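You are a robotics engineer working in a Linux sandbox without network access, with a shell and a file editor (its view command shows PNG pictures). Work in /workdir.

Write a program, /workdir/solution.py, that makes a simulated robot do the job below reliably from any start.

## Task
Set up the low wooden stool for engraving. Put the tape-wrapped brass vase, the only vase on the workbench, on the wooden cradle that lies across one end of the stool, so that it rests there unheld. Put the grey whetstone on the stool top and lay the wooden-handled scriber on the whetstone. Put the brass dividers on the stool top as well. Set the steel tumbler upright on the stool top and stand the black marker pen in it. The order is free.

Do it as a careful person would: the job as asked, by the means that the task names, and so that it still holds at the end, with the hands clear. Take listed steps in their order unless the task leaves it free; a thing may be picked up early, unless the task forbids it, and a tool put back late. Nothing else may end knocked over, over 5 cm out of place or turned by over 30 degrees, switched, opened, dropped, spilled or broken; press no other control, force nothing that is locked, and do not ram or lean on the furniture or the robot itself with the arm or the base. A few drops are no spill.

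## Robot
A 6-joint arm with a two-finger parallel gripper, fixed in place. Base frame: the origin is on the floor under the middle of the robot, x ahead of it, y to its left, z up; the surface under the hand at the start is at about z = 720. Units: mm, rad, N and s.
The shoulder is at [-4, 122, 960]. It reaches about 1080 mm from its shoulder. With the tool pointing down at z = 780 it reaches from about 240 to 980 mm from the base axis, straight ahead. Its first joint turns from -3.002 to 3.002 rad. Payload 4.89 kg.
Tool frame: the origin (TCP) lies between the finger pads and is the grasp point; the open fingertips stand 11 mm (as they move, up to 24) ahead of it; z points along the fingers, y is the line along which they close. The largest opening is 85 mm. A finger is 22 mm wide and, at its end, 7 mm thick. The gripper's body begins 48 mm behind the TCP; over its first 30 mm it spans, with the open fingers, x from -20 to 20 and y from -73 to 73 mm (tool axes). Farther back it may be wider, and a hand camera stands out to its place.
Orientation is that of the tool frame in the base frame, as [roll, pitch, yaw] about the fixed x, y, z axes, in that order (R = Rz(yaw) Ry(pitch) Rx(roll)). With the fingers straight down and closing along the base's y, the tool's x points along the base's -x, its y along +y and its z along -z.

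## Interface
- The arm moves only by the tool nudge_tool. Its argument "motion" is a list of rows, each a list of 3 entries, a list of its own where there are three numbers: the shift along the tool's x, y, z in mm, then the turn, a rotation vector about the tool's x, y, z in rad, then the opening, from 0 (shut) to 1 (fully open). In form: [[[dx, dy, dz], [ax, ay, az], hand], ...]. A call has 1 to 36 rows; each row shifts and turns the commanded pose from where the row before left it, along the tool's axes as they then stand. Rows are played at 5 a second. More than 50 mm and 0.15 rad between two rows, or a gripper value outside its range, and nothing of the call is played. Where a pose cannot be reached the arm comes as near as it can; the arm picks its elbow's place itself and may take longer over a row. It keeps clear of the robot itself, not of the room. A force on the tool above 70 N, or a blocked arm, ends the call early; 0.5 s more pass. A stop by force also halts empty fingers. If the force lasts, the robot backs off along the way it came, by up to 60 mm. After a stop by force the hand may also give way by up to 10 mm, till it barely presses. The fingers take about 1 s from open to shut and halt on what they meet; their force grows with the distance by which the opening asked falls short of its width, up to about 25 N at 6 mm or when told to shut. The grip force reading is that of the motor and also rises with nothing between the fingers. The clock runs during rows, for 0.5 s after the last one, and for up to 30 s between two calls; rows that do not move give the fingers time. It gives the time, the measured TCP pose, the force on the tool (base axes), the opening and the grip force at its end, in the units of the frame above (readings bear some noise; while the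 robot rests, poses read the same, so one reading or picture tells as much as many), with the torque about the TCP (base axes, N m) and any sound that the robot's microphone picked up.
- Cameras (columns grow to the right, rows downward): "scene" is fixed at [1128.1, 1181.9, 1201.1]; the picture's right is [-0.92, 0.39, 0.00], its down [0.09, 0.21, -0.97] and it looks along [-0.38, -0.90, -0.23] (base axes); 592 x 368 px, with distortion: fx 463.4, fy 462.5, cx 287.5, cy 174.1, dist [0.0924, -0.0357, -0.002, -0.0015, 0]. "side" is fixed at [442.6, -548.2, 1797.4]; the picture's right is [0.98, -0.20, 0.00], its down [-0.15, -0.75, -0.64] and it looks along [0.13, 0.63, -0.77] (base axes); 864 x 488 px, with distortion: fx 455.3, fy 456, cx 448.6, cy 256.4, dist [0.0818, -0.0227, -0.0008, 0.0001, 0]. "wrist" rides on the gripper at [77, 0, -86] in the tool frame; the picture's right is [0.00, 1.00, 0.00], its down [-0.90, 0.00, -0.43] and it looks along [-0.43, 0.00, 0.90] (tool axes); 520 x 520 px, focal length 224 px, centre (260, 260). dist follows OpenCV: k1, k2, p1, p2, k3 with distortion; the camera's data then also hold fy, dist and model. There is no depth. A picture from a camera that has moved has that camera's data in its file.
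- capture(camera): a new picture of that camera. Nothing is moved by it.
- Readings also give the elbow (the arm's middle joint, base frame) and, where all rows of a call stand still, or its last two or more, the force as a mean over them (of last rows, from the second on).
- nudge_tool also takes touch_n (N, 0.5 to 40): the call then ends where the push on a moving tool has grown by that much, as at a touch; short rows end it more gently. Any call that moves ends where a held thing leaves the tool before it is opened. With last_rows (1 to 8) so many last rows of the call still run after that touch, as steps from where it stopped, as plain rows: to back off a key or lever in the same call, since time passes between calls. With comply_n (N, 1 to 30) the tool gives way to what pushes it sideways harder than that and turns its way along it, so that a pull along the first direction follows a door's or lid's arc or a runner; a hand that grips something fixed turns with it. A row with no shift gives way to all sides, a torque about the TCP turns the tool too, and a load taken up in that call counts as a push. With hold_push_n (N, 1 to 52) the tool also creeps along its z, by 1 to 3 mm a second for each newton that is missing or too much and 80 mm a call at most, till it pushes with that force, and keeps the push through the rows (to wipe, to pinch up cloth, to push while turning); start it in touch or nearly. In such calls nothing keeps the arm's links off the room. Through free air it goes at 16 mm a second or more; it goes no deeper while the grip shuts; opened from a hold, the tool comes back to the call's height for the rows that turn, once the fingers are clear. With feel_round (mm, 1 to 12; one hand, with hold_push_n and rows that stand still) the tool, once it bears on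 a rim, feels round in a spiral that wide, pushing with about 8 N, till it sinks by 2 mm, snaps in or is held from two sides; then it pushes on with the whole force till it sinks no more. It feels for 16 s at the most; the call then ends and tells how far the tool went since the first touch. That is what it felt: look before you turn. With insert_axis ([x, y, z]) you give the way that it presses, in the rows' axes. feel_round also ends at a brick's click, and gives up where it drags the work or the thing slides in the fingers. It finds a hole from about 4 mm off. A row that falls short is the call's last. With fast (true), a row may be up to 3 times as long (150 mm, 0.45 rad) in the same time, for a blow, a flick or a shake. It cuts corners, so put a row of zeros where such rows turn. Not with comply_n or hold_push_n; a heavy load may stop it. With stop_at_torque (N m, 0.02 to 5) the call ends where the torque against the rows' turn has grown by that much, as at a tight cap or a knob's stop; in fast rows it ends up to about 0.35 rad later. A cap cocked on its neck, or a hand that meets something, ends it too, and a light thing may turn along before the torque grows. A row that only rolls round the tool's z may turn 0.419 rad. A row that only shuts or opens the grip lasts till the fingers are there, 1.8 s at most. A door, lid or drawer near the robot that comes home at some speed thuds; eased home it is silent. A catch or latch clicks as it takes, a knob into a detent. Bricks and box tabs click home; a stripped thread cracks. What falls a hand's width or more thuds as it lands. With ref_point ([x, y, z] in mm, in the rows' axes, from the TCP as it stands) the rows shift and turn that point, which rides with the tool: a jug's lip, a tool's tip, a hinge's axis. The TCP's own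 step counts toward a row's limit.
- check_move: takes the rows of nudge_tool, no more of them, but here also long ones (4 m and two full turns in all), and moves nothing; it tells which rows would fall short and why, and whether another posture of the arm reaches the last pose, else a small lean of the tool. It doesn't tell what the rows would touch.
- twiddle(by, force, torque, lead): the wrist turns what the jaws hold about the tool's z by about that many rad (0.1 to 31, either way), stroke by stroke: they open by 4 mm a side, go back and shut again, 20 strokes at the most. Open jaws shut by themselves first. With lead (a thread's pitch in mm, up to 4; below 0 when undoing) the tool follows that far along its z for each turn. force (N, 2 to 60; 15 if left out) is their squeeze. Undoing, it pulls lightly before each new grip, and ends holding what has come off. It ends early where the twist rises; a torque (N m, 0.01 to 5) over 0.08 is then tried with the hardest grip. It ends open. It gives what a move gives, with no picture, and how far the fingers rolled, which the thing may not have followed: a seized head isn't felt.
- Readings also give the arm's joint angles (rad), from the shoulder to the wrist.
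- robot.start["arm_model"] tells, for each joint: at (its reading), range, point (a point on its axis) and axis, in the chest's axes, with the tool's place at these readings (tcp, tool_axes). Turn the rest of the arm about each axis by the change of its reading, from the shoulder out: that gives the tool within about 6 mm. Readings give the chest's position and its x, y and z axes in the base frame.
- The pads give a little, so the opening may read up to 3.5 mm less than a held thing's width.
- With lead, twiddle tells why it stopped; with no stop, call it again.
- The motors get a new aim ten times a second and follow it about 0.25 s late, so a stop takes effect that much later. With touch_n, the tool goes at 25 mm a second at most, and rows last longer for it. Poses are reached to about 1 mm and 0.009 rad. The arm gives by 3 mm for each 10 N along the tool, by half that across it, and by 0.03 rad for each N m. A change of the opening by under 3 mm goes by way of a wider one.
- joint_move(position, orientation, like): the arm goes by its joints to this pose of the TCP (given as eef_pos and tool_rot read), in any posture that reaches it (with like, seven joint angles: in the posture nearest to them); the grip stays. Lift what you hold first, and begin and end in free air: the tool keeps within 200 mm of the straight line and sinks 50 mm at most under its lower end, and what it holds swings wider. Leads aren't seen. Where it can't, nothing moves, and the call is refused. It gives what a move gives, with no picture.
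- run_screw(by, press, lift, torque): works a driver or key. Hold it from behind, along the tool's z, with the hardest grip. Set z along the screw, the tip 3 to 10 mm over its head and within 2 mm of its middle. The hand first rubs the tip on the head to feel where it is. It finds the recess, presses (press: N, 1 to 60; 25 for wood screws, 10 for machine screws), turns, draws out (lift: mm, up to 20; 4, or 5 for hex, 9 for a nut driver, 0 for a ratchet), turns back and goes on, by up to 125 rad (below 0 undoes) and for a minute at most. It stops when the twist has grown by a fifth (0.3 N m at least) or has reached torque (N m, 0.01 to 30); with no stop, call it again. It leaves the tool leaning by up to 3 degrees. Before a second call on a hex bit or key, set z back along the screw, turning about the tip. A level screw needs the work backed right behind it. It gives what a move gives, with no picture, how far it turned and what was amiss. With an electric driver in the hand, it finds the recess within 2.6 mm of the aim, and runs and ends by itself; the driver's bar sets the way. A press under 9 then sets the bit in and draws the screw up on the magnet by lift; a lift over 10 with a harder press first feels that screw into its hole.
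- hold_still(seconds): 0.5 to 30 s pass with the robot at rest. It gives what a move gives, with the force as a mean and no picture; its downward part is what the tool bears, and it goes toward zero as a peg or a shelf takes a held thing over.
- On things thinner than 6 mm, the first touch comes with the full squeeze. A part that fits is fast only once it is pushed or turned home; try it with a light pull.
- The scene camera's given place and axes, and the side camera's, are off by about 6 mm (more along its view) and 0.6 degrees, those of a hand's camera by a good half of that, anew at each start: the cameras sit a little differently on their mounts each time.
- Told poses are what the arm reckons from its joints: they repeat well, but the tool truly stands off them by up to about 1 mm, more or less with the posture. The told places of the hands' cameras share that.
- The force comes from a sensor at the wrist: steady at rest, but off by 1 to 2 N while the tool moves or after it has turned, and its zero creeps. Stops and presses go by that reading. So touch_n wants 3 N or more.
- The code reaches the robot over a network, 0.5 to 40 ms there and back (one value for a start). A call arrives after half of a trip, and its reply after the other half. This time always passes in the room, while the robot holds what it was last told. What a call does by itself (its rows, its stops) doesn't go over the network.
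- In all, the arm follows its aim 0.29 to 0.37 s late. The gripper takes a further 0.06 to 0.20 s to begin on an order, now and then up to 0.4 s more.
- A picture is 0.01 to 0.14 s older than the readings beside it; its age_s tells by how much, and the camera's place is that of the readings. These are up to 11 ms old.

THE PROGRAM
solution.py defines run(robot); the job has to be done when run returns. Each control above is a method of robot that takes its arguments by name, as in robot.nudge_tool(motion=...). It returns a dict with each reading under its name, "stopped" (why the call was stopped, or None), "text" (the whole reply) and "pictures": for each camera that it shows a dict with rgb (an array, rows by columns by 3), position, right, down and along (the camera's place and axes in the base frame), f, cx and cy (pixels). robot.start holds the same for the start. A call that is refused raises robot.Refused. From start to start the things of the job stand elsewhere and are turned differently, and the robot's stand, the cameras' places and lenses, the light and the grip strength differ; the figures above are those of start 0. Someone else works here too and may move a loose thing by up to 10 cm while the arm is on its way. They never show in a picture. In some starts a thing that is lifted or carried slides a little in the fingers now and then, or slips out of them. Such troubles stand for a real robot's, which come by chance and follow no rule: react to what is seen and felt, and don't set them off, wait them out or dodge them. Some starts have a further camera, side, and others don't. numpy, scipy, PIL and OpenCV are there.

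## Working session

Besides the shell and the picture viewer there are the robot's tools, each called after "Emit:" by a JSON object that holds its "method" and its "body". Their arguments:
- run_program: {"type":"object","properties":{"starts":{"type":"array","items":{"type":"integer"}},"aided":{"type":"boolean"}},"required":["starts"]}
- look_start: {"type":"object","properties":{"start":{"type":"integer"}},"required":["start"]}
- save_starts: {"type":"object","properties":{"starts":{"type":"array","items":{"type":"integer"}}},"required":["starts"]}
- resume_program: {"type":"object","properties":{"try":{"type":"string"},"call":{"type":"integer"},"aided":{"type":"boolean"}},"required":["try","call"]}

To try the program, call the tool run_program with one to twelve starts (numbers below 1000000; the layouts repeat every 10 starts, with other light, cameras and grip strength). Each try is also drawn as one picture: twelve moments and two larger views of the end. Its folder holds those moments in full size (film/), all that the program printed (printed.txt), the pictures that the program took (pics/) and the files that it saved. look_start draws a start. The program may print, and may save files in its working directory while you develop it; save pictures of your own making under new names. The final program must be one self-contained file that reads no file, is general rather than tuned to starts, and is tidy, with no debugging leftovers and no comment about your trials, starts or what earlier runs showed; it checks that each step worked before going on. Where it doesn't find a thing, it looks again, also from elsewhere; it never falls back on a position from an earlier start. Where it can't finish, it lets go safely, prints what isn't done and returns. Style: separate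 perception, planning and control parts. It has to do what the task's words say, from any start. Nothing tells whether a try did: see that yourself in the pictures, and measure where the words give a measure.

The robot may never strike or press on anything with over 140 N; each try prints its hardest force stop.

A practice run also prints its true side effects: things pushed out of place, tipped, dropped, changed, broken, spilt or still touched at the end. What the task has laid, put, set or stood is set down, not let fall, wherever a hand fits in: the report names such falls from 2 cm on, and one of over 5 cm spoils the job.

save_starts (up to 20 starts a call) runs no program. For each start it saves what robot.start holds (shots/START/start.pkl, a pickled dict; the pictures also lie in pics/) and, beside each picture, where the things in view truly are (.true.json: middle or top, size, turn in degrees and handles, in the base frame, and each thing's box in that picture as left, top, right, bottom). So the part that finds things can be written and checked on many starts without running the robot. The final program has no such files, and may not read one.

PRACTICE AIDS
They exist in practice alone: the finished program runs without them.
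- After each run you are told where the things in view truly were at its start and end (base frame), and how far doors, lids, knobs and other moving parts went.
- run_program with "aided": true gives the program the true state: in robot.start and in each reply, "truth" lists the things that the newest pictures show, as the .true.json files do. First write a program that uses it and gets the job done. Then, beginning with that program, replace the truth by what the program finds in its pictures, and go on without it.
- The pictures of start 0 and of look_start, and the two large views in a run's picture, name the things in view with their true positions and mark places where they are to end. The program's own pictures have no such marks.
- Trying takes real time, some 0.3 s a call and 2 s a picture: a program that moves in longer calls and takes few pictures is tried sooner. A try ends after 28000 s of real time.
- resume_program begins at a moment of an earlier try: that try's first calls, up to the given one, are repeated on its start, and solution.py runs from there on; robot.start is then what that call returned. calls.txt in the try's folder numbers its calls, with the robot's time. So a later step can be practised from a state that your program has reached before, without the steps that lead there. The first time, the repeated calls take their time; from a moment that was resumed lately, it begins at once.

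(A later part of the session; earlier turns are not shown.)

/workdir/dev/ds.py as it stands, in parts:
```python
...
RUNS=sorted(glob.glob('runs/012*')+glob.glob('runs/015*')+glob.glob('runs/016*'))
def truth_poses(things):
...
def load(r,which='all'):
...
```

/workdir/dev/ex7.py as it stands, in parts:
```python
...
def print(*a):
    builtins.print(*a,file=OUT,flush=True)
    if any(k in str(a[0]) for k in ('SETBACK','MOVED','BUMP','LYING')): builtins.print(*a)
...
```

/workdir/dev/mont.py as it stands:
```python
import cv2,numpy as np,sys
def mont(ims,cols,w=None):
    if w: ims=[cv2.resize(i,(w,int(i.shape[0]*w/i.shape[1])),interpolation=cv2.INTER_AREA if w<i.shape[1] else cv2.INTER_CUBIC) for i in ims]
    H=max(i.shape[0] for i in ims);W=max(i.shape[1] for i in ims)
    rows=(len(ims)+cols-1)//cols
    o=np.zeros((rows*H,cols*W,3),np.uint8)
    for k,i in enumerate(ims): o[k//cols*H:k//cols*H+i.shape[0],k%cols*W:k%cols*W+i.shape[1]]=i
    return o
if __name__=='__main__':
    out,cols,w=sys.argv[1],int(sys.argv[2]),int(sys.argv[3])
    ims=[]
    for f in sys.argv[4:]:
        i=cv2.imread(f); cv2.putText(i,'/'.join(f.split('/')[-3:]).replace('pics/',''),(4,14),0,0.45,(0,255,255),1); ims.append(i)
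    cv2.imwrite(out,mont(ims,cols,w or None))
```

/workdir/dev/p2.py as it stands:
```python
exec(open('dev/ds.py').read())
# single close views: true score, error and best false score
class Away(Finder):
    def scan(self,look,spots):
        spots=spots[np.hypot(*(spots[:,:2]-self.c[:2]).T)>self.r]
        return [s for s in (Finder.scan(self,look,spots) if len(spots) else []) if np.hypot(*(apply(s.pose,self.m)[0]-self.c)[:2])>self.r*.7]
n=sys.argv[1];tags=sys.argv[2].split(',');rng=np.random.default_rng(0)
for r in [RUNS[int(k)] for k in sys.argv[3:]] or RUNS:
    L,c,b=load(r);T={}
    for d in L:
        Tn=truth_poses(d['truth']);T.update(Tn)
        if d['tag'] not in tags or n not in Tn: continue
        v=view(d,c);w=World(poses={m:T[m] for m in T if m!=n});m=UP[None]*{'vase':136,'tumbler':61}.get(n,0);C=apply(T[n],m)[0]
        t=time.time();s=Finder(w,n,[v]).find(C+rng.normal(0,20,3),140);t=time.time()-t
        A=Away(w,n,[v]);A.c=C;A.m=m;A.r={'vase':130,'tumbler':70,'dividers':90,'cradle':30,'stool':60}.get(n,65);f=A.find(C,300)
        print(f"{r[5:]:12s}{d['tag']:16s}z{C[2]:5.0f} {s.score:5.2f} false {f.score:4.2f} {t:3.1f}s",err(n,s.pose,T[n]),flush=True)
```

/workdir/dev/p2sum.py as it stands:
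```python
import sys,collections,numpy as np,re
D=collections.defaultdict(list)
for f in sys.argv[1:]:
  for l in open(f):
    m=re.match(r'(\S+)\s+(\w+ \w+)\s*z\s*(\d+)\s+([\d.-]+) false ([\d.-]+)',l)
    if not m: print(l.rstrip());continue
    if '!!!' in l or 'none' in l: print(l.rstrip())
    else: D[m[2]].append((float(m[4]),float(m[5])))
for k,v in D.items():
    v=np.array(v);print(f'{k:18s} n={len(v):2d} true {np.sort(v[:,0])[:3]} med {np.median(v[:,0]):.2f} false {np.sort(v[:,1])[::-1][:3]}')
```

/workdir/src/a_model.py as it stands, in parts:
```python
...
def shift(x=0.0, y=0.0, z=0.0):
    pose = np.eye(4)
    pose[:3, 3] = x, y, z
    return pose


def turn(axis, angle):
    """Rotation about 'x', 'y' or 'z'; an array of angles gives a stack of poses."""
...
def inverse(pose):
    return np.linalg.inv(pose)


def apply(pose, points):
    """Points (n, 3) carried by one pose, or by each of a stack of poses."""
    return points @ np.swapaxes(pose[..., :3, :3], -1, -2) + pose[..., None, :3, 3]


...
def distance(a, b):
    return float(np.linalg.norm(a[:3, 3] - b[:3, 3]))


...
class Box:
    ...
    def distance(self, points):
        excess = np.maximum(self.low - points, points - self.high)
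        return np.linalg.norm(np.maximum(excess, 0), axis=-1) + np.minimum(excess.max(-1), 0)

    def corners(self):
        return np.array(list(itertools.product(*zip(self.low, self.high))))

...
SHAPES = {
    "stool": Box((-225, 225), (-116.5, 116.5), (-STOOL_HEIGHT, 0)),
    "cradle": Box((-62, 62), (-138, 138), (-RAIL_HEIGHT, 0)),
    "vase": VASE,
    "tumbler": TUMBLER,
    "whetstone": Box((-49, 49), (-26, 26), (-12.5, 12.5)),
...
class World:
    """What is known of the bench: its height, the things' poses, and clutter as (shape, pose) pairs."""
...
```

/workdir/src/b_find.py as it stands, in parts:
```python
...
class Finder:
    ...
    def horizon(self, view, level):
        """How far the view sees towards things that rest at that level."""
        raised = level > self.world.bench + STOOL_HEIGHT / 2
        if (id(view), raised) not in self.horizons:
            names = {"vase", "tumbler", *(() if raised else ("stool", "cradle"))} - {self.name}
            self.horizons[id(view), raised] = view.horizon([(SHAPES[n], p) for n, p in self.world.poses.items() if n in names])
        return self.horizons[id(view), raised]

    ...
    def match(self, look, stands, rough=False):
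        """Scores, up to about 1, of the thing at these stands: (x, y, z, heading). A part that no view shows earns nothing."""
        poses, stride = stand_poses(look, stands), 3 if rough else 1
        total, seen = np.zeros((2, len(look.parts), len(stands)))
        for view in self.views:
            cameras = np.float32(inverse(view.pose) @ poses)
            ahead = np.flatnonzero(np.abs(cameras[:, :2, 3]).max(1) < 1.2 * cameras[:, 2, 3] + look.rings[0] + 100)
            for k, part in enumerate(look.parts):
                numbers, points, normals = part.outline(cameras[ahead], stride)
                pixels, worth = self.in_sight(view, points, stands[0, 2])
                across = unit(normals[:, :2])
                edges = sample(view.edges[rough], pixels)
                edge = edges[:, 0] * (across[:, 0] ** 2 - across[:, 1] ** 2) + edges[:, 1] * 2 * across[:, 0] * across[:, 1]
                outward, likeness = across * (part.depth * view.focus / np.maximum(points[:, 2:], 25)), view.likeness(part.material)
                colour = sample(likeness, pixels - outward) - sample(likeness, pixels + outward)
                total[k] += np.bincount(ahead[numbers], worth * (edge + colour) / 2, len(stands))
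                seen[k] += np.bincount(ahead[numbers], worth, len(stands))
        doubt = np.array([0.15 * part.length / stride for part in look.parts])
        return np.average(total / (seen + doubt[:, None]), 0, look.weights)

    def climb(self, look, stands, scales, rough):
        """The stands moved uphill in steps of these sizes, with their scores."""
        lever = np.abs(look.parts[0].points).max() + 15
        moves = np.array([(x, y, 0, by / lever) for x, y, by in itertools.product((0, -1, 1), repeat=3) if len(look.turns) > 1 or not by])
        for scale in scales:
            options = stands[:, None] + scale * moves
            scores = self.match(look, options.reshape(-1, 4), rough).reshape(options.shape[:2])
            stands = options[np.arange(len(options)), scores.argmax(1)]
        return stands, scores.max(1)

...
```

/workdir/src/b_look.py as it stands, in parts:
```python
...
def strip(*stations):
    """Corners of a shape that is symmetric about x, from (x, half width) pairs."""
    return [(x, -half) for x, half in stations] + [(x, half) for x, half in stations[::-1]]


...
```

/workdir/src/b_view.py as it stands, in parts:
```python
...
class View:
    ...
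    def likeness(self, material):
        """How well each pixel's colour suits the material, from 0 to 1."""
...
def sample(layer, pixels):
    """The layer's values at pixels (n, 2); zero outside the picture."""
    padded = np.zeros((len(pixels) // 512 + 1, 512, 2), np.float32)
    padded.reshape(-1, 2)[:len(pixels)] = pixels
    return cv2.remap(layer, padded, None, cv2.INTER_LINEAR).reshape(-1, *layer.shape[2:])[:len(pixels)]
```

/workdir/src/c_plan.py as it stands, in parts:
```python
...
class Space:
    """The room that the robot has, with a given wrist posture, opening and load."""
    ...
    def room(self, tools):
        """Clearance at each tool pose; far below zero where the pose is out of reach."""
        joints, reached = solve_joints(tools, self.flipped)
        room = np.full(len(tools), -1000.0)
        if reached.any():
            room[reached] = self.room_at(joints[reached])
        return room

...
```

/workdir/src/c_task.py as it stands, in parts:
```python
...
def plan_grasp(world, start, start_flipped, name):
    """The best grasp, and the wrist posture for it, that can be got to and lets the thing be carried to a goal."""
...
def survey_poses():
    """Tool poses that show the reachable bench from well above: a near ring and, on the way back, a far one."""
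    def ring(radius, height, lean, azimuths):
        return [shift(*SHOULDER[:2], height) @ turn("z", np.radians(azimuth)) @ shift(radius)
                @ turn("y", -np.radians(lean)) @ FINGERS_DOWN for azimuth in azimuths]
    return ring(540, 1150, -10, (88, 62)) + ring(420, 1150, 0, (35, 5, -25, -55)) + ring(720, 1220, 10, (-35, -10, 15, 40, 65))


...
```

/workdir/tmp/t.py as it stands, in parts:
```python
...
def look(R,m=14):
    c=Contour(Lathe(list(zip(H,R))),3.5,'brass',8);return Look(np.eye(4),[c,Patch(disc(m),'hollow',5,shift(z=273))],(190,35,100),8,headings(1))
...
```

View /workdir/tmp/whetstone.png

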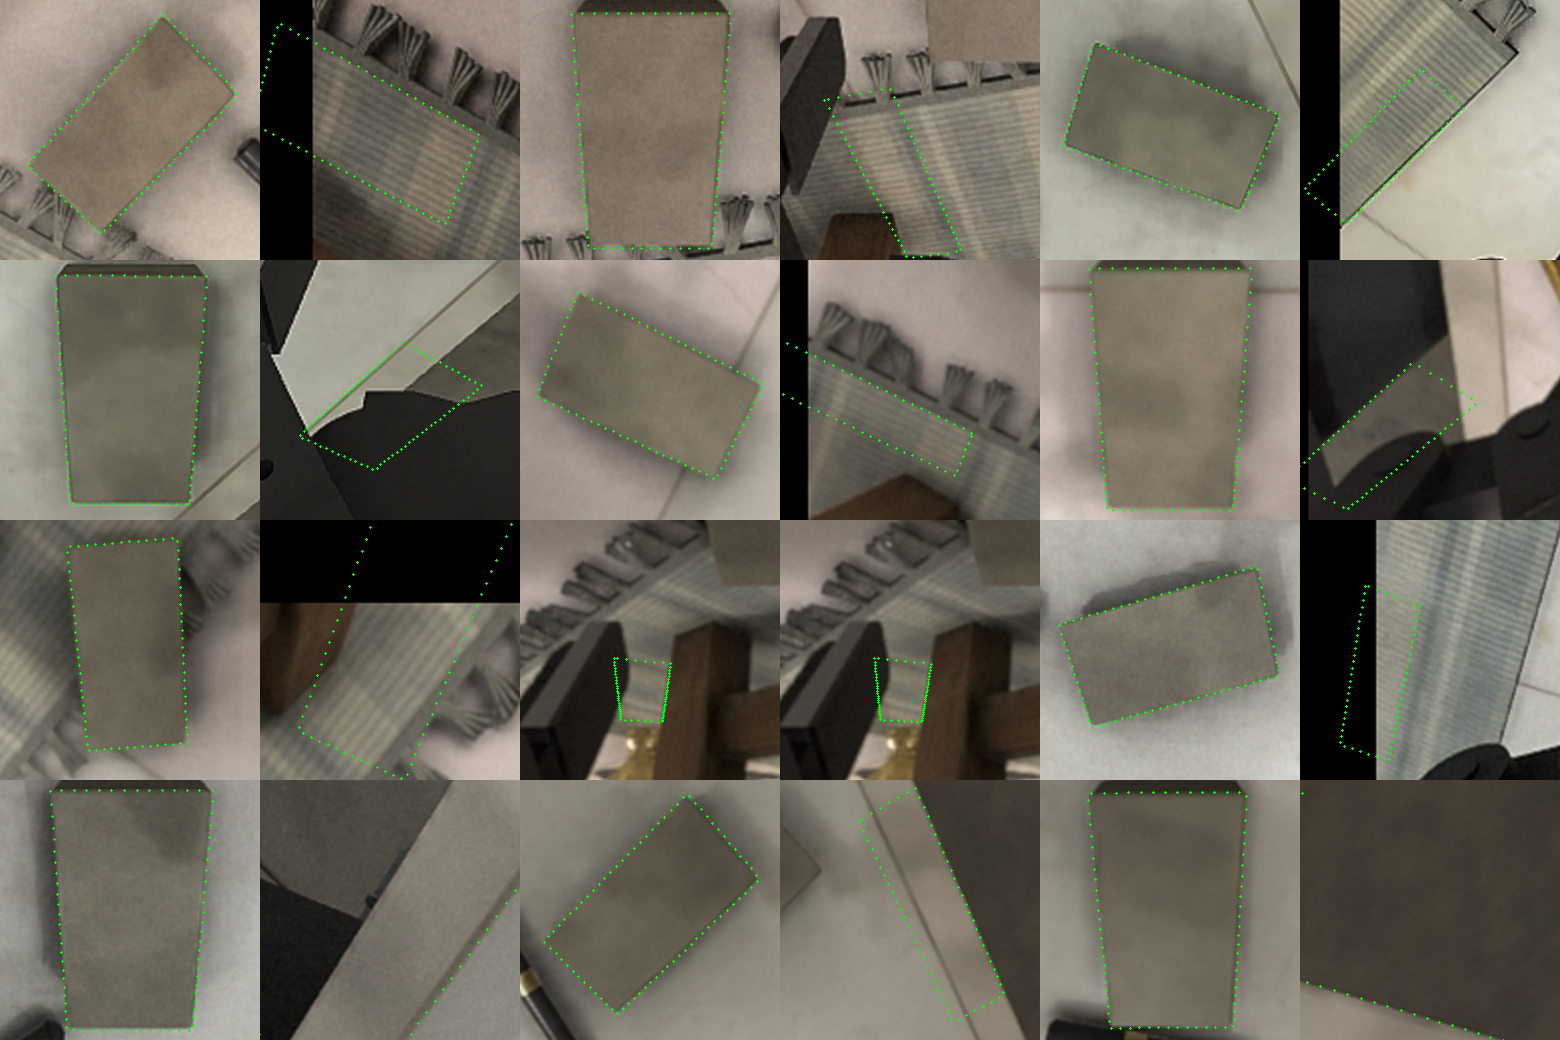

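```bash
cd /workdir && python - <<'E'
s=open('src/b_find.py').read()
s=s.replace('''A part that no view shows earns nothing."""''','''A part counts as far as a view shows it."""''')
s=s.replace('total, seen = np.zeros((2, len(look.parts), len(stands)))','total, seen, shown = np.zeros((3, len(look.parts), len(stands)))')
a=s.index('                total[k] += np.bincount');b=s.index('    def climb(')
s=s[:a]+'''                merit, weight, visible, count = (np.bincount(ahead[numbers], values, len(stands))
                                                 for values in (worth * (edge + colour) / 2, worth, worth > 0, None))
                total[k] += merit
                seen[k] += weight
                shown[k] = np.maximum(shown[k], visible / (0.9 * count + 0.1))
        doubt = np.array([0.1 * part.length / stride for part in look.parts])
        return np.average(np.minimum(1, shown) * total / (seen + doubt[:, None]), 0, look.weights)

'''+s[b:]
open('src/b_find.py','w').write(s)
E
export OMP_NUM_THREADS=1 OPENBLAS_NUM_THREADS=1
t(){ python dev/p2.py $1 "$1 view,$1 ready,$1 after$2" > tmp/o_$1.txt 2>&1; }
(t scriber; t whetstone ",scriber over"; t pen) & (t dividers; t tumbler ",pen over,tumbler final"; t vase); wait; python dev/p2sum.py tmp/o_*.txt | grep -v "pen after       z 1025"
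```

```text
012_start1  pen after       z  728  0.58 false 0.33 0.2s -15.6   0.1  -0.5  179.8 !!!
012_start1  pen after       z  728  0.64 false 0.32 0.2s -15.2   0.3  -0.5 -179.7 !!!
012_start7  pen after       z  757  0.16 false 0.19 0.4s -193.6 -11.5 -29.5  166.7 !!!
012_start7  pen after       z  757  0.19 false 0.17 0.3s  -1.0 -26.4 -24.5  -88.6 !!!
012_start1  tumbler view    z  757  0.37 false 0.37 0.5s  -0.6   0.9  -0.8   92.3 !!!
012_start1  pen over        z  757  0.34 false 0.33 0.7s  -0.3   1.4  -0.8   91.8 !!!
012_start7  tumbler view    z  758  0.38 false 0.24 0.5s   0.4  -0.5  -1.8   91.5 !!!
012_start7  pen over        z  758  0.46 false 0.32 0.6s   3.6  -3.3   0.7   92.3 !!!
015_start15 tumbler view    z  757  0.37 false 0.30 0.5s  -3.1   6.1   1.7   98.6 !!!
015_start15 tumbler final   z  757  0.43 false 0.26 0.5s  -0.3  -0.1  -0.8  103.5 !!!
015_start3  tumbler after   z 1036  0.34 false 0.34 0.9s  91.0  42.1 -24.8   85.5 !!!
015_start6  tumbler after   z 1036  0.37 false 0.37 0.7s  85.6  42.9 -22.3   85.5 !!!
015_start8  tumbler view    z  757  0.41 false 0.31 0.6s   2.4  -1.0  -0.8   33.3 !!!
015_start8  tumbler final   z  757  0.42 false 0.32 0.5s   2.4   0.5  -0.8   33.1 !!!
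016_start10 tumbler after   z 1036  0.35 false 0.35 0.7s  95.3  50.8 -24.8   85.5 !!!
016_start12 tumbler after   z 1036  0.34 false 0.34 0.8s  27.7  78.5 -22.3   85.5 !!!
016_start14 vase ready      z  856  0.38 false 0.20 0.5s  -9.1   3.4   0.5    0.0 !!!
016_start9  vase ready      z  856  0.42 false 0.18 0.5s  -7.4   1.5   0.5    0.0 !!!
dividers view      n=11 true [0.4  0.41 0.42] med 0.50 false [0.21 0.21 0.18]
dividers ready     n=11 true [0.36 0.46 0.47] med 0.52 false [0.18 0.17 0.16]
dividers after     n=20 true [0.48 0.5  0.5 ] med 0.65 false [0.25 0.25 0.25]
pen view           n=11 true [0.53 0.56 0.58] med 0.59 false [0.24 0.22 0.21]
pen ready          n= 9 true [0.6  0.61 0.62] med 0.67 false [0.27 0.21 0.2 ]
scriber view       n=11 true [0.6  0.62 0.62] med 0.63 false [0.38 0.37 0.37]
scriber ready      n=11 true [0.58 0.59 0.6 ] med 0.61 false [0.34 0.33 0.31]
scriber after      n=20 true [0.55 0.55 0.56] med 0.58 false [0.37 0.35 0.34]
tumbler view       n=10 true [0.38 0.5  0.52] med 0.55 false [0.29 0.27 0.26]
tumbler ready      n=11 true [0.42 0.43 0.43] med 0.52 false [0.47 0.45 0.45]
tumbler after      n= 8 true [0.36 0.4  0.4 ] med 0.42 false [0.37 0.34 0.34]
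pen over           n= 6 true [0.37 0.37 0.38] med 0.38 false [0.29 0.28 0.25]
tumbler final      n= 6 true [0.38 0.39 0.4 ] med 0.40 false [0.37 0.34 0.3 ]
vase view          n=11 true [0.39 0.39 0.39] med 0.41 false [0.19 0.18 0.18]
vase ready         n= 7 true [0.35 0.38 0.39] med 0.40 false [0.19 0.19 0.18]
vase after         n=16 true [0.41 0.42 0.42] med 0.45 false [0.24 0.24 0.22]
whetstone view     n=13 true [0.48 0.49 0.5 ] med 0.53 false [0.44 0.42 0.38]
whetstone ready    n=13 true [0.52 0.55 0.55] med 0.60 false [0.39 0.38 0.37]
whetstone after    n=20 true [0.68 0.69 0.73] med 0.78 false [0.43 0.42 0.41]
scriber over       n=10 true [0.54 0.55 0.57] med 0.59 false [0.44 0.42 0.41]
```

```bash
cd /workdir && cat >> src/b_find.py <<'E'
def other_brassware(world, views, cell=12.0):
    """Boxes, as (shape, pose), round whatever else stands on the bench and looks like brass from all sides."""
    line, heights = np.arange(-1200, 1200, cell), world.bench + np.arange(24, 200, cell)
    grid = np.float32(np.stack(np.meshgrid(line, line, heights, indexing="ij"), -1))
    points, solids = grid.reshape(-1, 3), [(SHAPES[name], pose) for name, pose in world.poses.items()]
    left, votes = np.arange(len(points)), np.zeros(len(points))
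    for view in views:
        local = apply(np.float32(inverse(view.pose)), points[left])
        pixels = view.pixels(local)
        seen = (sample(view.horizon(solids), pixels) > np.linalg.norm(local, axis=-1)) & (local[:, 2] > 25)
        brass = cv2.morphologyEx(np.float32(view.likeness("brass") > 0.6), cv2.MORPH_CLOSE, np.ones((13, 13)))
        votes[left] += seen
        left = left[~seen | (sample(brass, pixels) > 0)]
    left = left[votes[left] >= 3]
    for shape, pose in solids:
        left = left[shape.distance(apply(inverse(pose), points[left])) > 25]
    filled = np.isin(np.arange(len(points)), left).reshape(grid.shape[:3])
    count, labels = cv2.connectedComponents(np.uint8(filled.any(-1)))
    boxes = []
    for lump in (grid[filled & (labels == label)[..., None]] for label in range(1, count)):
        if len(lump) >= 40:
            centre, size, angle = cv2.minAreaRect(lump[:, :2])
            x, y = np.array(size) / 2 + cell
            boxes.append((Box((-x, x), (-y, y), (world.bench, lump[:, 2].max() + cell)), shift(*centre) @ turn("z", np.radians(angle))))
    return boxes


E
cat > tmp/c1.py <<'E'
exec(open('dev/ds.py').read())
ims=[]
for r in RUNS:
    L,c,b=load(r);S=[d for d in L if d['tag'].startswith('survey')];V=[view(d,c) for d in S];T={}
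    for d in S: T.update(truth_poses(d['truth']))
    w=World(poses=T);t=time.time();B=other_brassware(w,V)
    print(r[5:],round(time.time()-t,1),[((inverse(T['stool'])@p)[:2,3].round(),s.high.round()) for s,p in B])
    v=max(V,key=lambda v:-np.linalg.norm(v.pose[:3,3]-B[0][1][:3,3]));im=v.d['rgb'][...,::-1].copy()
    for s,p in B:
        q=v.pixels(apply(inverse(v.pose)@p,s.corners())).round().astype(int)
        for i in range(8):
            for j in (1,2,4): cv2.line(im,tuple(q[i]),tuple(q[i^j]),(0,255,0))
    ims.append(im[:420])
cv2.imwrite('tmp/cl.png',mont(ims,4,420))
E
python tmp/c1.py
```

```text
Traceback (most recent call last):
  File "/workdir/tmp/c1.py", line 6, in <module>
    w=World(poses=T);t=time.time();B=other_brassware(w,V)
                                     ~~~~~~~~~~~~~~~^^^^^
  File "src/b_find.py", line 157, in other_brassware
    centre, size, angle = cv2.minAreaRect(lump[:, :2])
                          ~~~~~~~~~~~~~~~^^^^^^^^^^^^^
cv2.error: OpenCV(4.12.0) /io/opencv/modules/imgproc/src/convhull.cpp:143: error: (-215:Assertion failed) total >= 0 && (depth == CV_32F || depth == CV_32S) in function 'convexHull'
```

View /workdir/tmp/cl.png

```text
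The path /workdir/tmp/cl.png does not exist. Please provide a valid path.
```

```bash
cd /workdir && sed -i 's/cv2.minAreaRect(lump\[:, :2\])/cv2.minAreaRect(lump[:, :2].copy())/' src/b_find.py && python tmp/c1.py
```

```text
012_start1 0.8 [(array([  53., -363.]), array([ 78., 179., 924.]))]
012_start7 0.6 [(array([  55., -366.]), array([ 80., 181., 924.]))]
015_start15 0.7 [(array([  53., -363.]), array([ 78., 179., 924.]))]
015_start3 0.7 [(array([  59., -366.]), array([ 81., 184., 924.]))]
015_start6 0.8 [(array([  53., -365.]), array([ 81., 197., 924.])), (array([ 132., 1095.]), array([ 73.,  35., 804.]))]
015_start8 0.7 [(array([  56., -367.]), array([ 78., 184., 924.]))]
016_start10 0.7 [(array([  56., -363.]), array([ 78., 184., 924.]))]
016_start12 0.7 [(array([  59., -366.]), array([192.,  79., 900.]))]
016_start14 0.7 [(array([  55., -363.]), array([ 79., 181., 900.]))]
016_start9 0.7 [(array([  55., -361.]), array([ 79., 179., 924.]))]
```

View /workdir/tmp/cl.png

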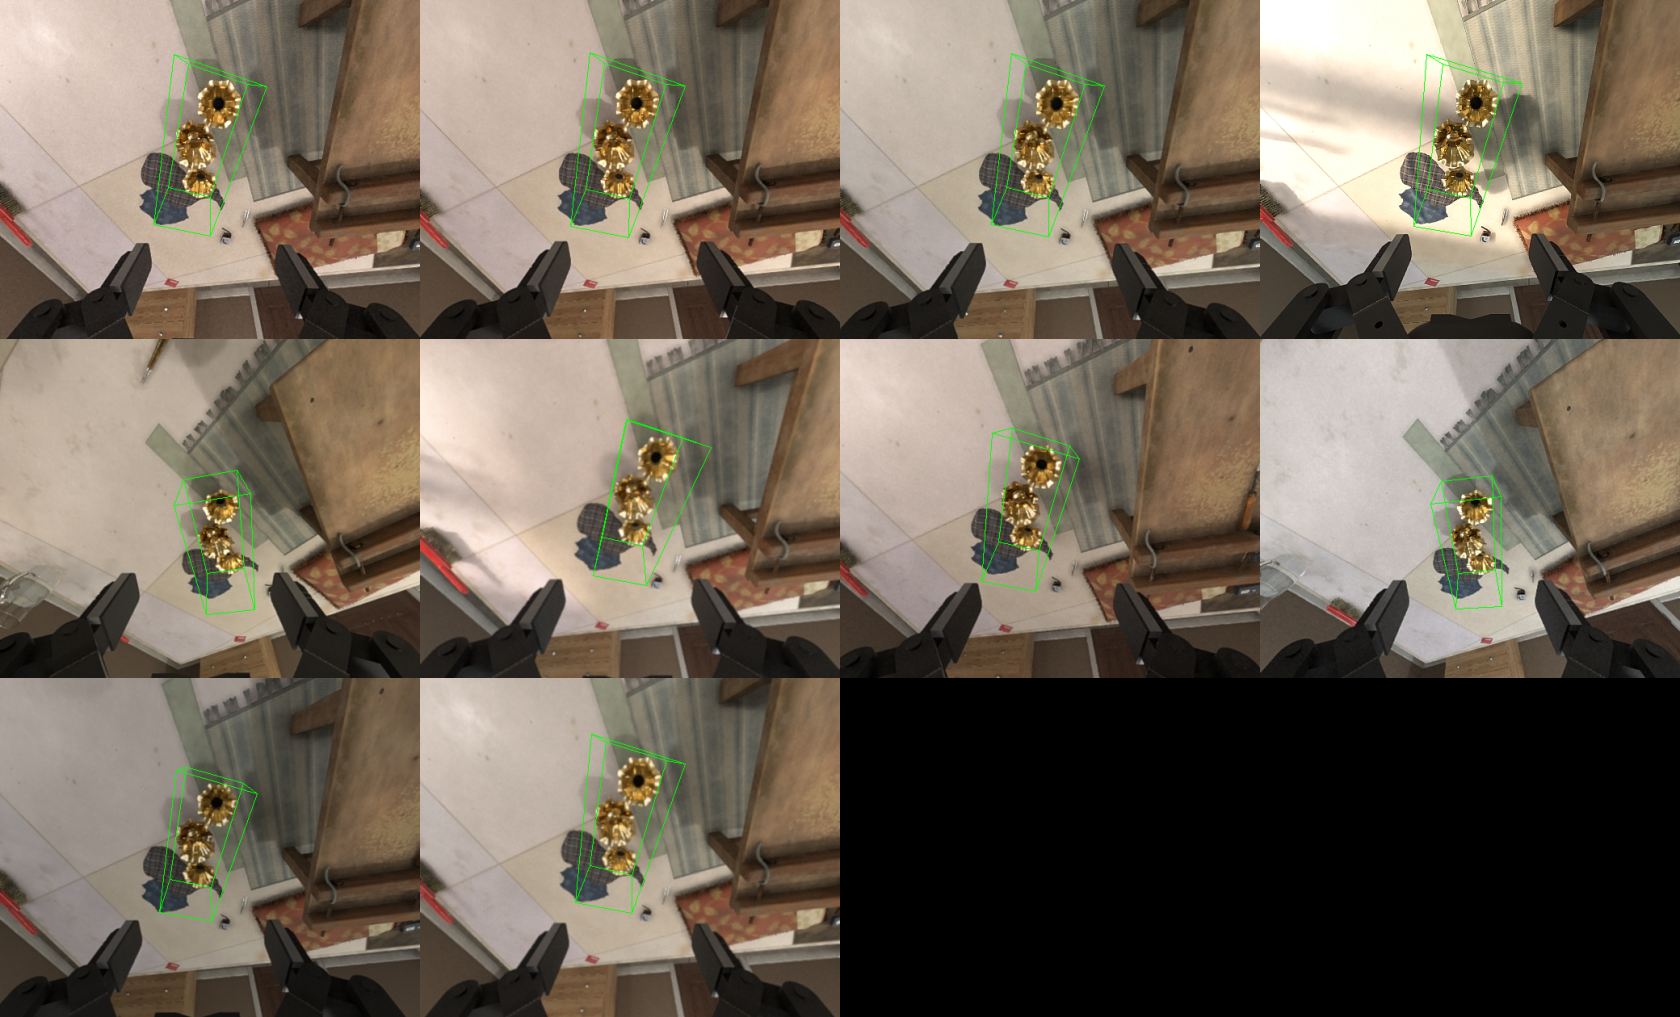

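```bash
cd /workdir && cat dev/t1.py; cat > dev/t3.py <<'E'
exec(open('dev/ds.py').read())
for r in [RUNS[int(k)] for k in sys.argv[1:]] or RUNS:
    L,c,b=load(r);S=[d for d in L if d['tag'].startswith('survey')];V=[view(d,c) for d in S];T={}
    for d in S: T.update(truth_poses(d['truth']))
    w=World(poses=T);B=other_brassware(w,V)
    for cl in ([],B):
        w.clutter=cl;t=time.time()
        try:
            g,fl=plan_grasp(w,survey_poses()[3],False,'vase');P=T['vase']@g.tool
            print(r[5:],len(cl),g.cost,fl,P[:3,2],'room',Space(w,fl,66).room((T['vase']@g.ready)[None]),round(time.time()-t,1))
        except Setback as e: print(r,e)
E
export OMP_NUM_THREADS=1 OPENBLAS_NUM_THREADS=1; python dev/t3.py
```

```text
import sys,time;sys.path.insert(0,'dev')
from feas import load
exec(''.join(open(f).read() for f in ('src/a_model.py','src/c_plan.py','src/c_task.py','src/d_control.py','dev/ex7.py')))
for s in (0,1,2,3,4,15,6,7,8,9):
    w=World();w.poses=truth_poses(load(s));print('==',s)
    S=survey_poses();cur=S[-1];fl=False
    for name in sys.argv[1:] or SUPPORT:
        t=time.time();sp=Space(w,fl,85);v=plan_views(sp,solve_joints(cur,fl)[0],w.poses[name][:3,3],260,(name,));k,_=first_journey(sp,cur,v);cur,fl=v[k]
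        g,fl=plan_grasp(w,cur,fl,name);t1=time.time()-t
        V=w.poses[name];q=solve_joints(V@g.tool,fl)[0]
        hold=g.hold(name);pl=plan_places(w,q,hold,g)
        n,legs=first_journey(Space(w,fl,g.width,hold),shift(z=LIFT)@V@g.tool,[(p.above,p.flipped) for p in pl]);p=pl[n]
        print(name,k,round(g.cost),g.opening,q,solve_joints(p.there,p.flipped)[0],round(p.cost),n,[l.joints if isinstance(l,Crossing) else l[-1,:3,3].round() for l in legs],round(t1,1),round(time.time()-t,1))
        w.poses[name]=p.there@hold.pose;cur,fl=p.away,p.flipped
012_start1 0 0 False [-0.5   0.87 -0.  ] room [30.83] 0.7
012_start1 1 0 False [-0.34  0.94 -0.  ] room [33.5] 0.8
012_start7 0 0 False [-0.94  0.34 -0.  ] room [33.5] 0.7
012_start7 1 0 False [-0.77  0.64 -0.  ] room [27.78] 1.3
015_start15 0 0 False [-0.64  0.77 -0.  ] room [33.5] 0.5
015_start15 1 0 False [-0.64  0.77 -0.  ] room [33.5] 0.8
015_start3 0 0 False [-1. -0. -0.] room [33.5] 0.5
015_start3 1 0 False [-0.77  0.64 -0.  ] room [28.68] 0.5
015_start6 0 0 False [-0.34  0.94 -0.  ] room [33.5] 3.9
015_start6 2 0 False [-0.34  0.94 -0.  ] room [33.5] 5.0
015_start8 0 0 False [-1. -0. -0.] room [33.5] 0.8
015_start8 1 0 False [-0.64  0.77 -0.  ] room [33.5] 1.1
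016_start10 0 0 False [-0.94  0.34 -0.  ] room [33.5] 0.6
016_start10 1 0 False [-0.87  0.5  -0.  ] room [33.5] 0.7
016_start12 0 0 False [-0.98 -0.17 -0.  ] room [33.5] 0.7
016_start12 1 0 False [-0.98 -0.17 -0.  ] room [33.5] 0.9
016_start14 0 0 False [-0.87  0.5  -0.  ] room [33.5] 1.1
016_start14 1 0 False [-0.87  0.5  -0.  ] room [33.5] 1.9
016_start9 0 0 False [-0.98  0.17 -0.  ] room [33.5] 0.7
016_start9 1 0 False [-0.87  0.5  -0.  ] room [33.5] 0.8
```

```bash
cd /workdir && python - <<'E'
import re,glob,numpy as np
for f in sorted(glob.glob('runs/01[2-6]*/out.txt')):
    cur={}
    for l in open(f):
        m=re.match(r'\s+(\w+) (shut|up|over|down|after) \[(.*?)\] (\S+) (\S+) in hand ?(?:\[(.*?)\])?',l)
        if m:
            if m[2]=='shut': cur={}
            cur[m[2]]=(np.array(m[6].split(),float) if m[6] else None,m[5],m[3])
            if m[2]=='down' and 'shut' in cur and 'over' in cur:
                d=cur['over'][0]-cur['shut'][0]
                if np.abs(d).max()>2.5: print(f[5:-8],m[1],'shut',cur['shut'][:2],'up',cur['up'][:2],'over',cur['over'][:2],'down',cur['down'][:2])
        if 'SETBACK' in l or 'MOVED' in l: print(f[5:-8],l.strip()[:200])
E
```

```text
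015_start15 vase shut (array([ 63.2,   0.1, -23.9]), '0') up (array([ 59.2,  -1. , -26.2]), '2') over (array([ 57.8,   0.2, -25.8]), '1') down (array([ 57.6,   0.2, -26.6]), '1')
015_start15 scriber shut (array([16.5, -0.1, 19.6]), '2') up (array([15.9, -0.3, 25.9]), '11') over (array([16.8, -0. , 25.6]), '11') down (array([16.4,  0.2, 21.5]), '2')
015_start15 MOVED tumbler [596. 648. 720.] [606. 742. 720.] tool [524.6 606.  787.7]
015_start15 SETBACK a move was stopped: stopped in row 13: the held thing left the tool; the commanded pose is now the measured one ng left the tool; the commanded pose is now the measured one
015_start3 vase shut (array([ 64. ,   0.7, -23.7]), '0') up (array([ 59.9,   0.9, -26.3]), '3') over (array([ 59.1,   1.1, -26.6]), '2') down (array([ 58.4,   0.5, -26.7]), '2')
015_start6 vase shut (array([ 64.7,   0.3, -24.6]), '0') up (array([ 58.8,   0.5, -26.8]), '2') over (array([ 58.5,  -0.4, -25.7]), '1') down (array([ 58.1,   0.2, -26. ]), '1')
015_start8 SETBACK a move was stopped: stopped in row 19: the arm was blocked (hand on something outside); the commanded pose is now the measured one mething outside); the commanded pose is now the measured one
015_start8 SETBACK a move was stopped: stopped in row 19: the arm was blocked (hand on something outside); the commanded pose is now the measured one mething outside); the commanded pose is now the measured one
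015_start8 SETBACK a move was stopped: stopped in row 26: the held thing left the tool; the commanded pose is now the measured one ng left the tool; the commanded pose is now the measured one
015_start8 SETBACK a move was stopped: stopped in row 7: the held thing left the tool; the commanded pose is now the measured one ng left the tool; the commanded pose is now the measured one
015_start8 SETBACK a move was stopped: stopped in row 12: the held thing left the tool; the commanded pose is now the measured one ng left the tool; the commanded pose is now the measured one
016_start10 vase shut (array([ 63. ,   0.8, -24.6]), '0') up (array([ 59.9,   0.2, -26.3]), '3') over (array([ 59.8,   0. , -26.6]), '2') down (array([ 59.3,  -0.6, -26.2]), '2')
016_start10 SETBACK a move was stopped: stopped in row 6: the held thing left the tool; the commanded pose is now the measured one ng left the tool; the commanded pose is now the measured one
016_start10 MOVED tumbler [813. 161. 975.] [802. 132. 975.] tool [463.4 454.3 868.3]
016_start12 vase shut (array([ 64. ,  -0.4, -23.6]), '0') up (array([ 59. ,  -0.5, -25.5]), '2') over (array([ 57.1,   0.1, -26. ]), '2') down (array([ 57. ,   0.7, -25.8]), '1')
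016_start14 vase shut (array([ 64.5,  -0.1, -24.6]), '0') up (array([ 60.1,   0. , -23. ]), '0') over (array([ 60.8,  -0.3, -24.5]), '1') down (array([ 61. ,  -0. , -25.4]), '1')
016_start9 vase shut (array([ 63.1,  -0.5, -23.5]), '0') up (array([ 60.9,  -0.6, -23.3]), '0') over (array([ 60.9,  -0.1, -26.3]), '3') down (array([ 59.9,  -0.3, -26.8]), '2')
```

```bash
cd /workdir && cat runs/016_start10/out.txt | cut -c1-170 | head -120; cat runs/016_start10/printed.txt | tail -30 | cut -c1-300
```

```text
----- vase
 grasp vase 0 [-0.9  0.3 -0. ] [-0.7  0.9  1.6  1.   1.9  0. ] 0.4
  shut 49.9 [351.7, -161.2, 793.0] F [-2.5, 0.1, 7.0] w 32.4 29.5 
      vase shut [375.0, -169.0, 856.0] -136.0 0 in hand [ 63.    0.8 -24.6]
  up 51.7 [352.9, -161.9, 841.3] F [-0.1, 0.4, -6.1] w 28.1 31.0 
      vase up [378.0, -171.0, 901.0] -136.0 3 in hand [ 59.9   0.2 -26.3]
  cross 1.7 [ 0. -0.  0.  0. -0. -0.] 27.6
  over 63.4 [998.0, 169.3, 1146.2] F [-4.4, 5.7, -3.9] w 27.6 30.7 
      vase over [975.0, 156.0, 1206.0] 94.0 2 in hand [ 59.8   0.  -26.6]
  touch 69.6 [997.8, 167.5, 1091.6] F [0.8, 0.6, -2.9] w 27.6 30.9 stopped in row 21: the force on the tool changed by as much 
   planned [ 998.3  168.1 1086.5]
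      vase down [975.0, 155.0, 1151.0] 94.0 2 in hand [ 59.3  -0.6 -26.2]
  open 71.3 [997.8, 167.5, 1091.6] F [-0.4, -0.2, 0.4] w 66.5 0.2 
      vase after [979.0, 157.0, 1149.0] 95.0 0 in hand 
  cross 1.7 [ 0. -0.  0.  0. -0.  0.] 85.2
      vase after [979.0, 157.0, 1149.0] 95.0 0 in hand 
----- whetstone
 grasp whetstone 0.0 [-0.  0. -1.] [0.4 0.4 2.3 2.8 1.6 0.9] 0.7
  shut 96.8 [403.9, 274.1, 744.1] F [0.5, 0.2, -0.8] w 52.1 42.4 
      whetstone shut [404.0, 274.0, 733.0] 59.0 0 in hand [-0.2 -0.  11.1]
SETBACK a move was stopped: stopped in row 6: the held thing left the tool; the commanded pose is now the measured one ng left the tool; the commanded pose is now the mea
  at 99.2 [404.1, 274.1, 794.1] F [-0.4, 0.0, -0.6] w 0.0 29.6 stopped in row 6: the held thing left the tool; the commande
      whetstone after [405.0, 274.0, 732.0] 59.0 0 in hand 
 grasp whetstone 0.0 [-0.  0. -1.] [0.4 0.4 2.3 2.8 1.6 0.9] 0.8
  shut 138.2 [405.0, 274.0, 745.2] F [-0.3, -0.2, 3.8] w 52.1 41.9 
      whetstone shut [404.0, 274.0, 733.0] 59.0 0 in hand [ 0.8 -0.6 12.2]
  up 140.0 [404.9, 273.7, 795.1] F [0.1, 0.3, -3.3] w 52.1 42.0 
      whetstone up [405.0, 274.0, 782.0] 59.0 0 in hand [ 0.1  0.3 13.1]
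  over 145.6 [691.7, 195.6, 1044.2] F [1.5, -1.6, -4.0] w 52.1 41.9 
      whetstone over [691.0, 196.0, 1032.0] 90.0 0 in hand [ 0.6  0.4 12.2]
  touch 150.2 [690.7, 196.5, 1000.4] F [0.0, 0.4, -2.8] w 52.1 42.1 stopped in row 13: the force on the tool changed by as much 
   planned [ 691.   196.  1000.7]
      whetstone down [691.0, 197.0, 988.0] 90.0 0 in hand [-0.3  0.4 12.4]
  open 151.8 [690.7, 196.5, 1000.4] F [-0.9, -0.5, -0.5] w 67.2 0.1 
      whetstone after [691.0, 197.0, 987.0] 90.0 0 in hand 
      whetstone after [691.0, 197.0, 987.0] 90.0 0 in hand 
----- scriber
 grasp scriber 0.0 [-0.  0. -1.] [ 0.1  0.9  0.6  1.5  1.6 -0.1] 0.1
  touch 164.4 [868.5, 215.4, 997.7] F [0.4, -0.6, 0.2] w 38.4 0.0 stopped in row 11: the force on the tool changed by as much 
   planned [ 868.8  214.8 1000. ]
  shut 167.6 [868.3, 215.5, 999.8] F [0.8, 0.2, -0.5] w 12.0 43.0 
      scriber shut [853.0, 213.0, 980.0] -170.0 2 in hand [15.5  0.2 19.8]
  up 169.4 [868.8, 215.1, 1049.9] F [-0.3, 0.3, -1.2] w 12.0 43.0 
      scriber up [853.0, 212.0, 1030.0] -170.0 2 in hand [16.  -0.3 20. ]
  over 172.2 [704.2, 197.2, 1069.3] F [1.0, 1.1, -0.2] w 12.0 42.5 
      scriber over [688.0, 197.0, 1049.0] -180.0 2 in hand [16.3 -0.2 20.3]
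  touch 176.8 [705.3, 198.1, 1025.0] F [0.4, 0.7, 0.3] w 12.0 43.3 stopped in row 13: the force on the tool changed by as much 
   planned [ 704.7  197.8 1024.3]
      scriber down [691.0, 198.0, 1005.0] -180.0 2 in hand [14.3 -0.1 20. ]
  open 178.4 [705.3, 198.2, 1025.0] F [0.1, 0.3, 0.1] w 27.6 0.0 
      scriber after [691.0, 198.0, 1005.0] -180.0 2 in hand 
      scriber after [691.0, 198.0, 1005.0] -180.0 2 in hand 
----- dividers
 grasp dividers 0.0 [ 0.  0. -1.] [-0.1  0.3  2.6  2.9  1.6  0.2] 0.9
  touch 193.5 [379.5, 111.1, 740.9] F [-0.4, 0.0, 0.6] w 50.4 0.1 stopped in row 11: the force on the tool changed by as much 
   planned [379.9 111.1 744.9]
  shut 196.7 [379.8, 111.1, 745.2] F [-1.1, 0.1, 0.0] w 18.5 42.9 
      dividers shut [401.0, 105.0, 724.0] -16.0 0 in hand [-22.1  -0.1  21.2]
  up 198.8 [380.3, 111.1, 795.4] F [-0.7, 0.2, -0.9] w 18.5 43.1 
      dividers up [402.0, 105.0, 774.0] -16.0 0 in hand [-22.6   0.1  21.4]
  over 205.0 [723.5, 74.1, 1046.6] F [-0.7, -0.2, -0.6] w 18.5 42.8 
      dividers over [746.0, 75.0, 1025.0] 1.0 0 in hand [-22.5   0.8  21.7]
  touch 209.7 [723.9, 74.4, 1000.0] F [-0.1, 0.3, -0.5] w 18.5 42.9 stopped in row 13: the force on the tool changed by as much 
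   planned [ 723.9   74.  1000.2]
      dividers down [746.0, 75.0, 979.0] 1.0 0 in hand [-22.2   0.5  20.8]
  open 211.3 [723.9, 74.4, 1000.0] F [-0.1, 0.5, -0.5] w 33.1 0.0 
      dividers after [746.0, 75.0, 979.0] 1.0 0 in hand 
      dividers after [746.0, 75.0, 979.0] 1.0 0 in hand 
----- tumbler
 grasp tumbler 0 [ 0.8  0.5 -0.3] [ 0.6  1.2  0.9  0.2 -1.6  0. ] 0.8
  cross 1.7 [-0. -0.  0. -0.  0. -0.] 85.2
  shut 235.5 [773.5, 631.2, 761.8] F [-0.8, -0.3, 0.7] w 67.9 42.1 
      tumbler shut [772.0, 631.0, 781.0] -57.0 0 in hand [18.2 -0.6 -6.3]
  up 237.3 [773.6, 632.1, 811.8] F [-0.4, -0.5, -0.8] w 67.9 41.8 
      tumbler up [772.0, 631.0, 831.0] -57.0 0 in hand [18.   0.1 -6.8]
  over 244.5 [818.1, 161.4, 1073.6] F [0.1, -0.5, 0.0] w 67.9 42.2 
      tumbler over [816.0, 161.0, 1093.0] -77.0 0 in hand [18.2  0.  -7. ]
  touch 251.1 [815.2, 160.5, 1016.6] F [-0.1, -0.1, 0.8] w 67.9 42.5 stopped in row 23: the force on the tool changed by as much 
   planned [ 815.8  160.6 1016.8]
      tumbler down [813.0, 161.0, 1036.0] -77.0 0 in hand [18.2 -0.9 -7.1]
  open 252.7 [815.1, 160.5, 1016.6] F [-0.6, -0.3, 0.4] w 85.2 0.1 
      tumbler after [813.0, 161.0, 1036.0] -77.0 0 in hand 
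  cross 1.7 [-0. -0.  0.  0.  0.  0.] 85.2
      tumbler after [813.0, 161.0, 1036.0] -77.0 0 in hand 
----- pen
   MOVED tumbler [813. 161. 975.] [802. 132. 975.] tool [463.4 454.3 868.3]
 grasp pen 0.0 [-0.7  0.  -0.7] [0.2 0.7 2.4 3.2 0.8 1.8] 0.6
  touch 281.4 [418.9, 364.3, 743.5] F [-0.3, 0.0, 1.8] w 42.5 0.5 stopped in row 11: the force on the tool changed by as much 
   planned [419.  364.6 746.2]
  shut 284.4 [418.7, 363.4, 745.7] F [-0.1, 0.3, 1.3] w 17.5 42.7 
      pen shut [419.0, 423.0, 728.0] 179.0 90 in hand [29.6  0.2 54.6]
  up 286.3 [418.8, 363.1, 796.1] F [-0.3, 0.5, -0.2] w 17.5 42.7 
      pen up [419.0, 423.0, 778.0] 179.0 89 in hand [29.6  0.1 55.1]
  over 296.3 [798.5, 133.8, 1227.8] F [4.1, -2.1, -1.6] w 17.5 42.9 
      pen over [807.0, 135.0, 1166.0] -22.0 9 in hand [29.4  0.8 55. ]
  touch 304.2 [796.3, 131.1, 1088.2] F [-0.2, -0.7, 1.1] w 17.5 43.0 stopped in row 24: the force on the tool changed by as much 
   planned [ 796.4  131.7 1093. ]
      pen down [805.0, 132.0, 1026.0] -23.0 9 in hand [29.6  1.  55.4]
  open 305.9 [796.1, 131.1, 1088.7] F [-0.4, -0.3, 1.3] w 32.4 0.0 
      pen after [812.0, 129.0, 1025.0] -25.0 18 in hand 
      pen after [812.0, 129.0, 1025.0] -25.0 18 in hand 
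SETBACK a move was stopped: stopped in row 6: the held thing left the tool; the commanded pose is now the measured one ng left the tool; the commanded pose is now the measured one
   MOVED tumbler [813. 161. 975.] [802. 132. 975.] tool [463.4 454.3 868.3]
```

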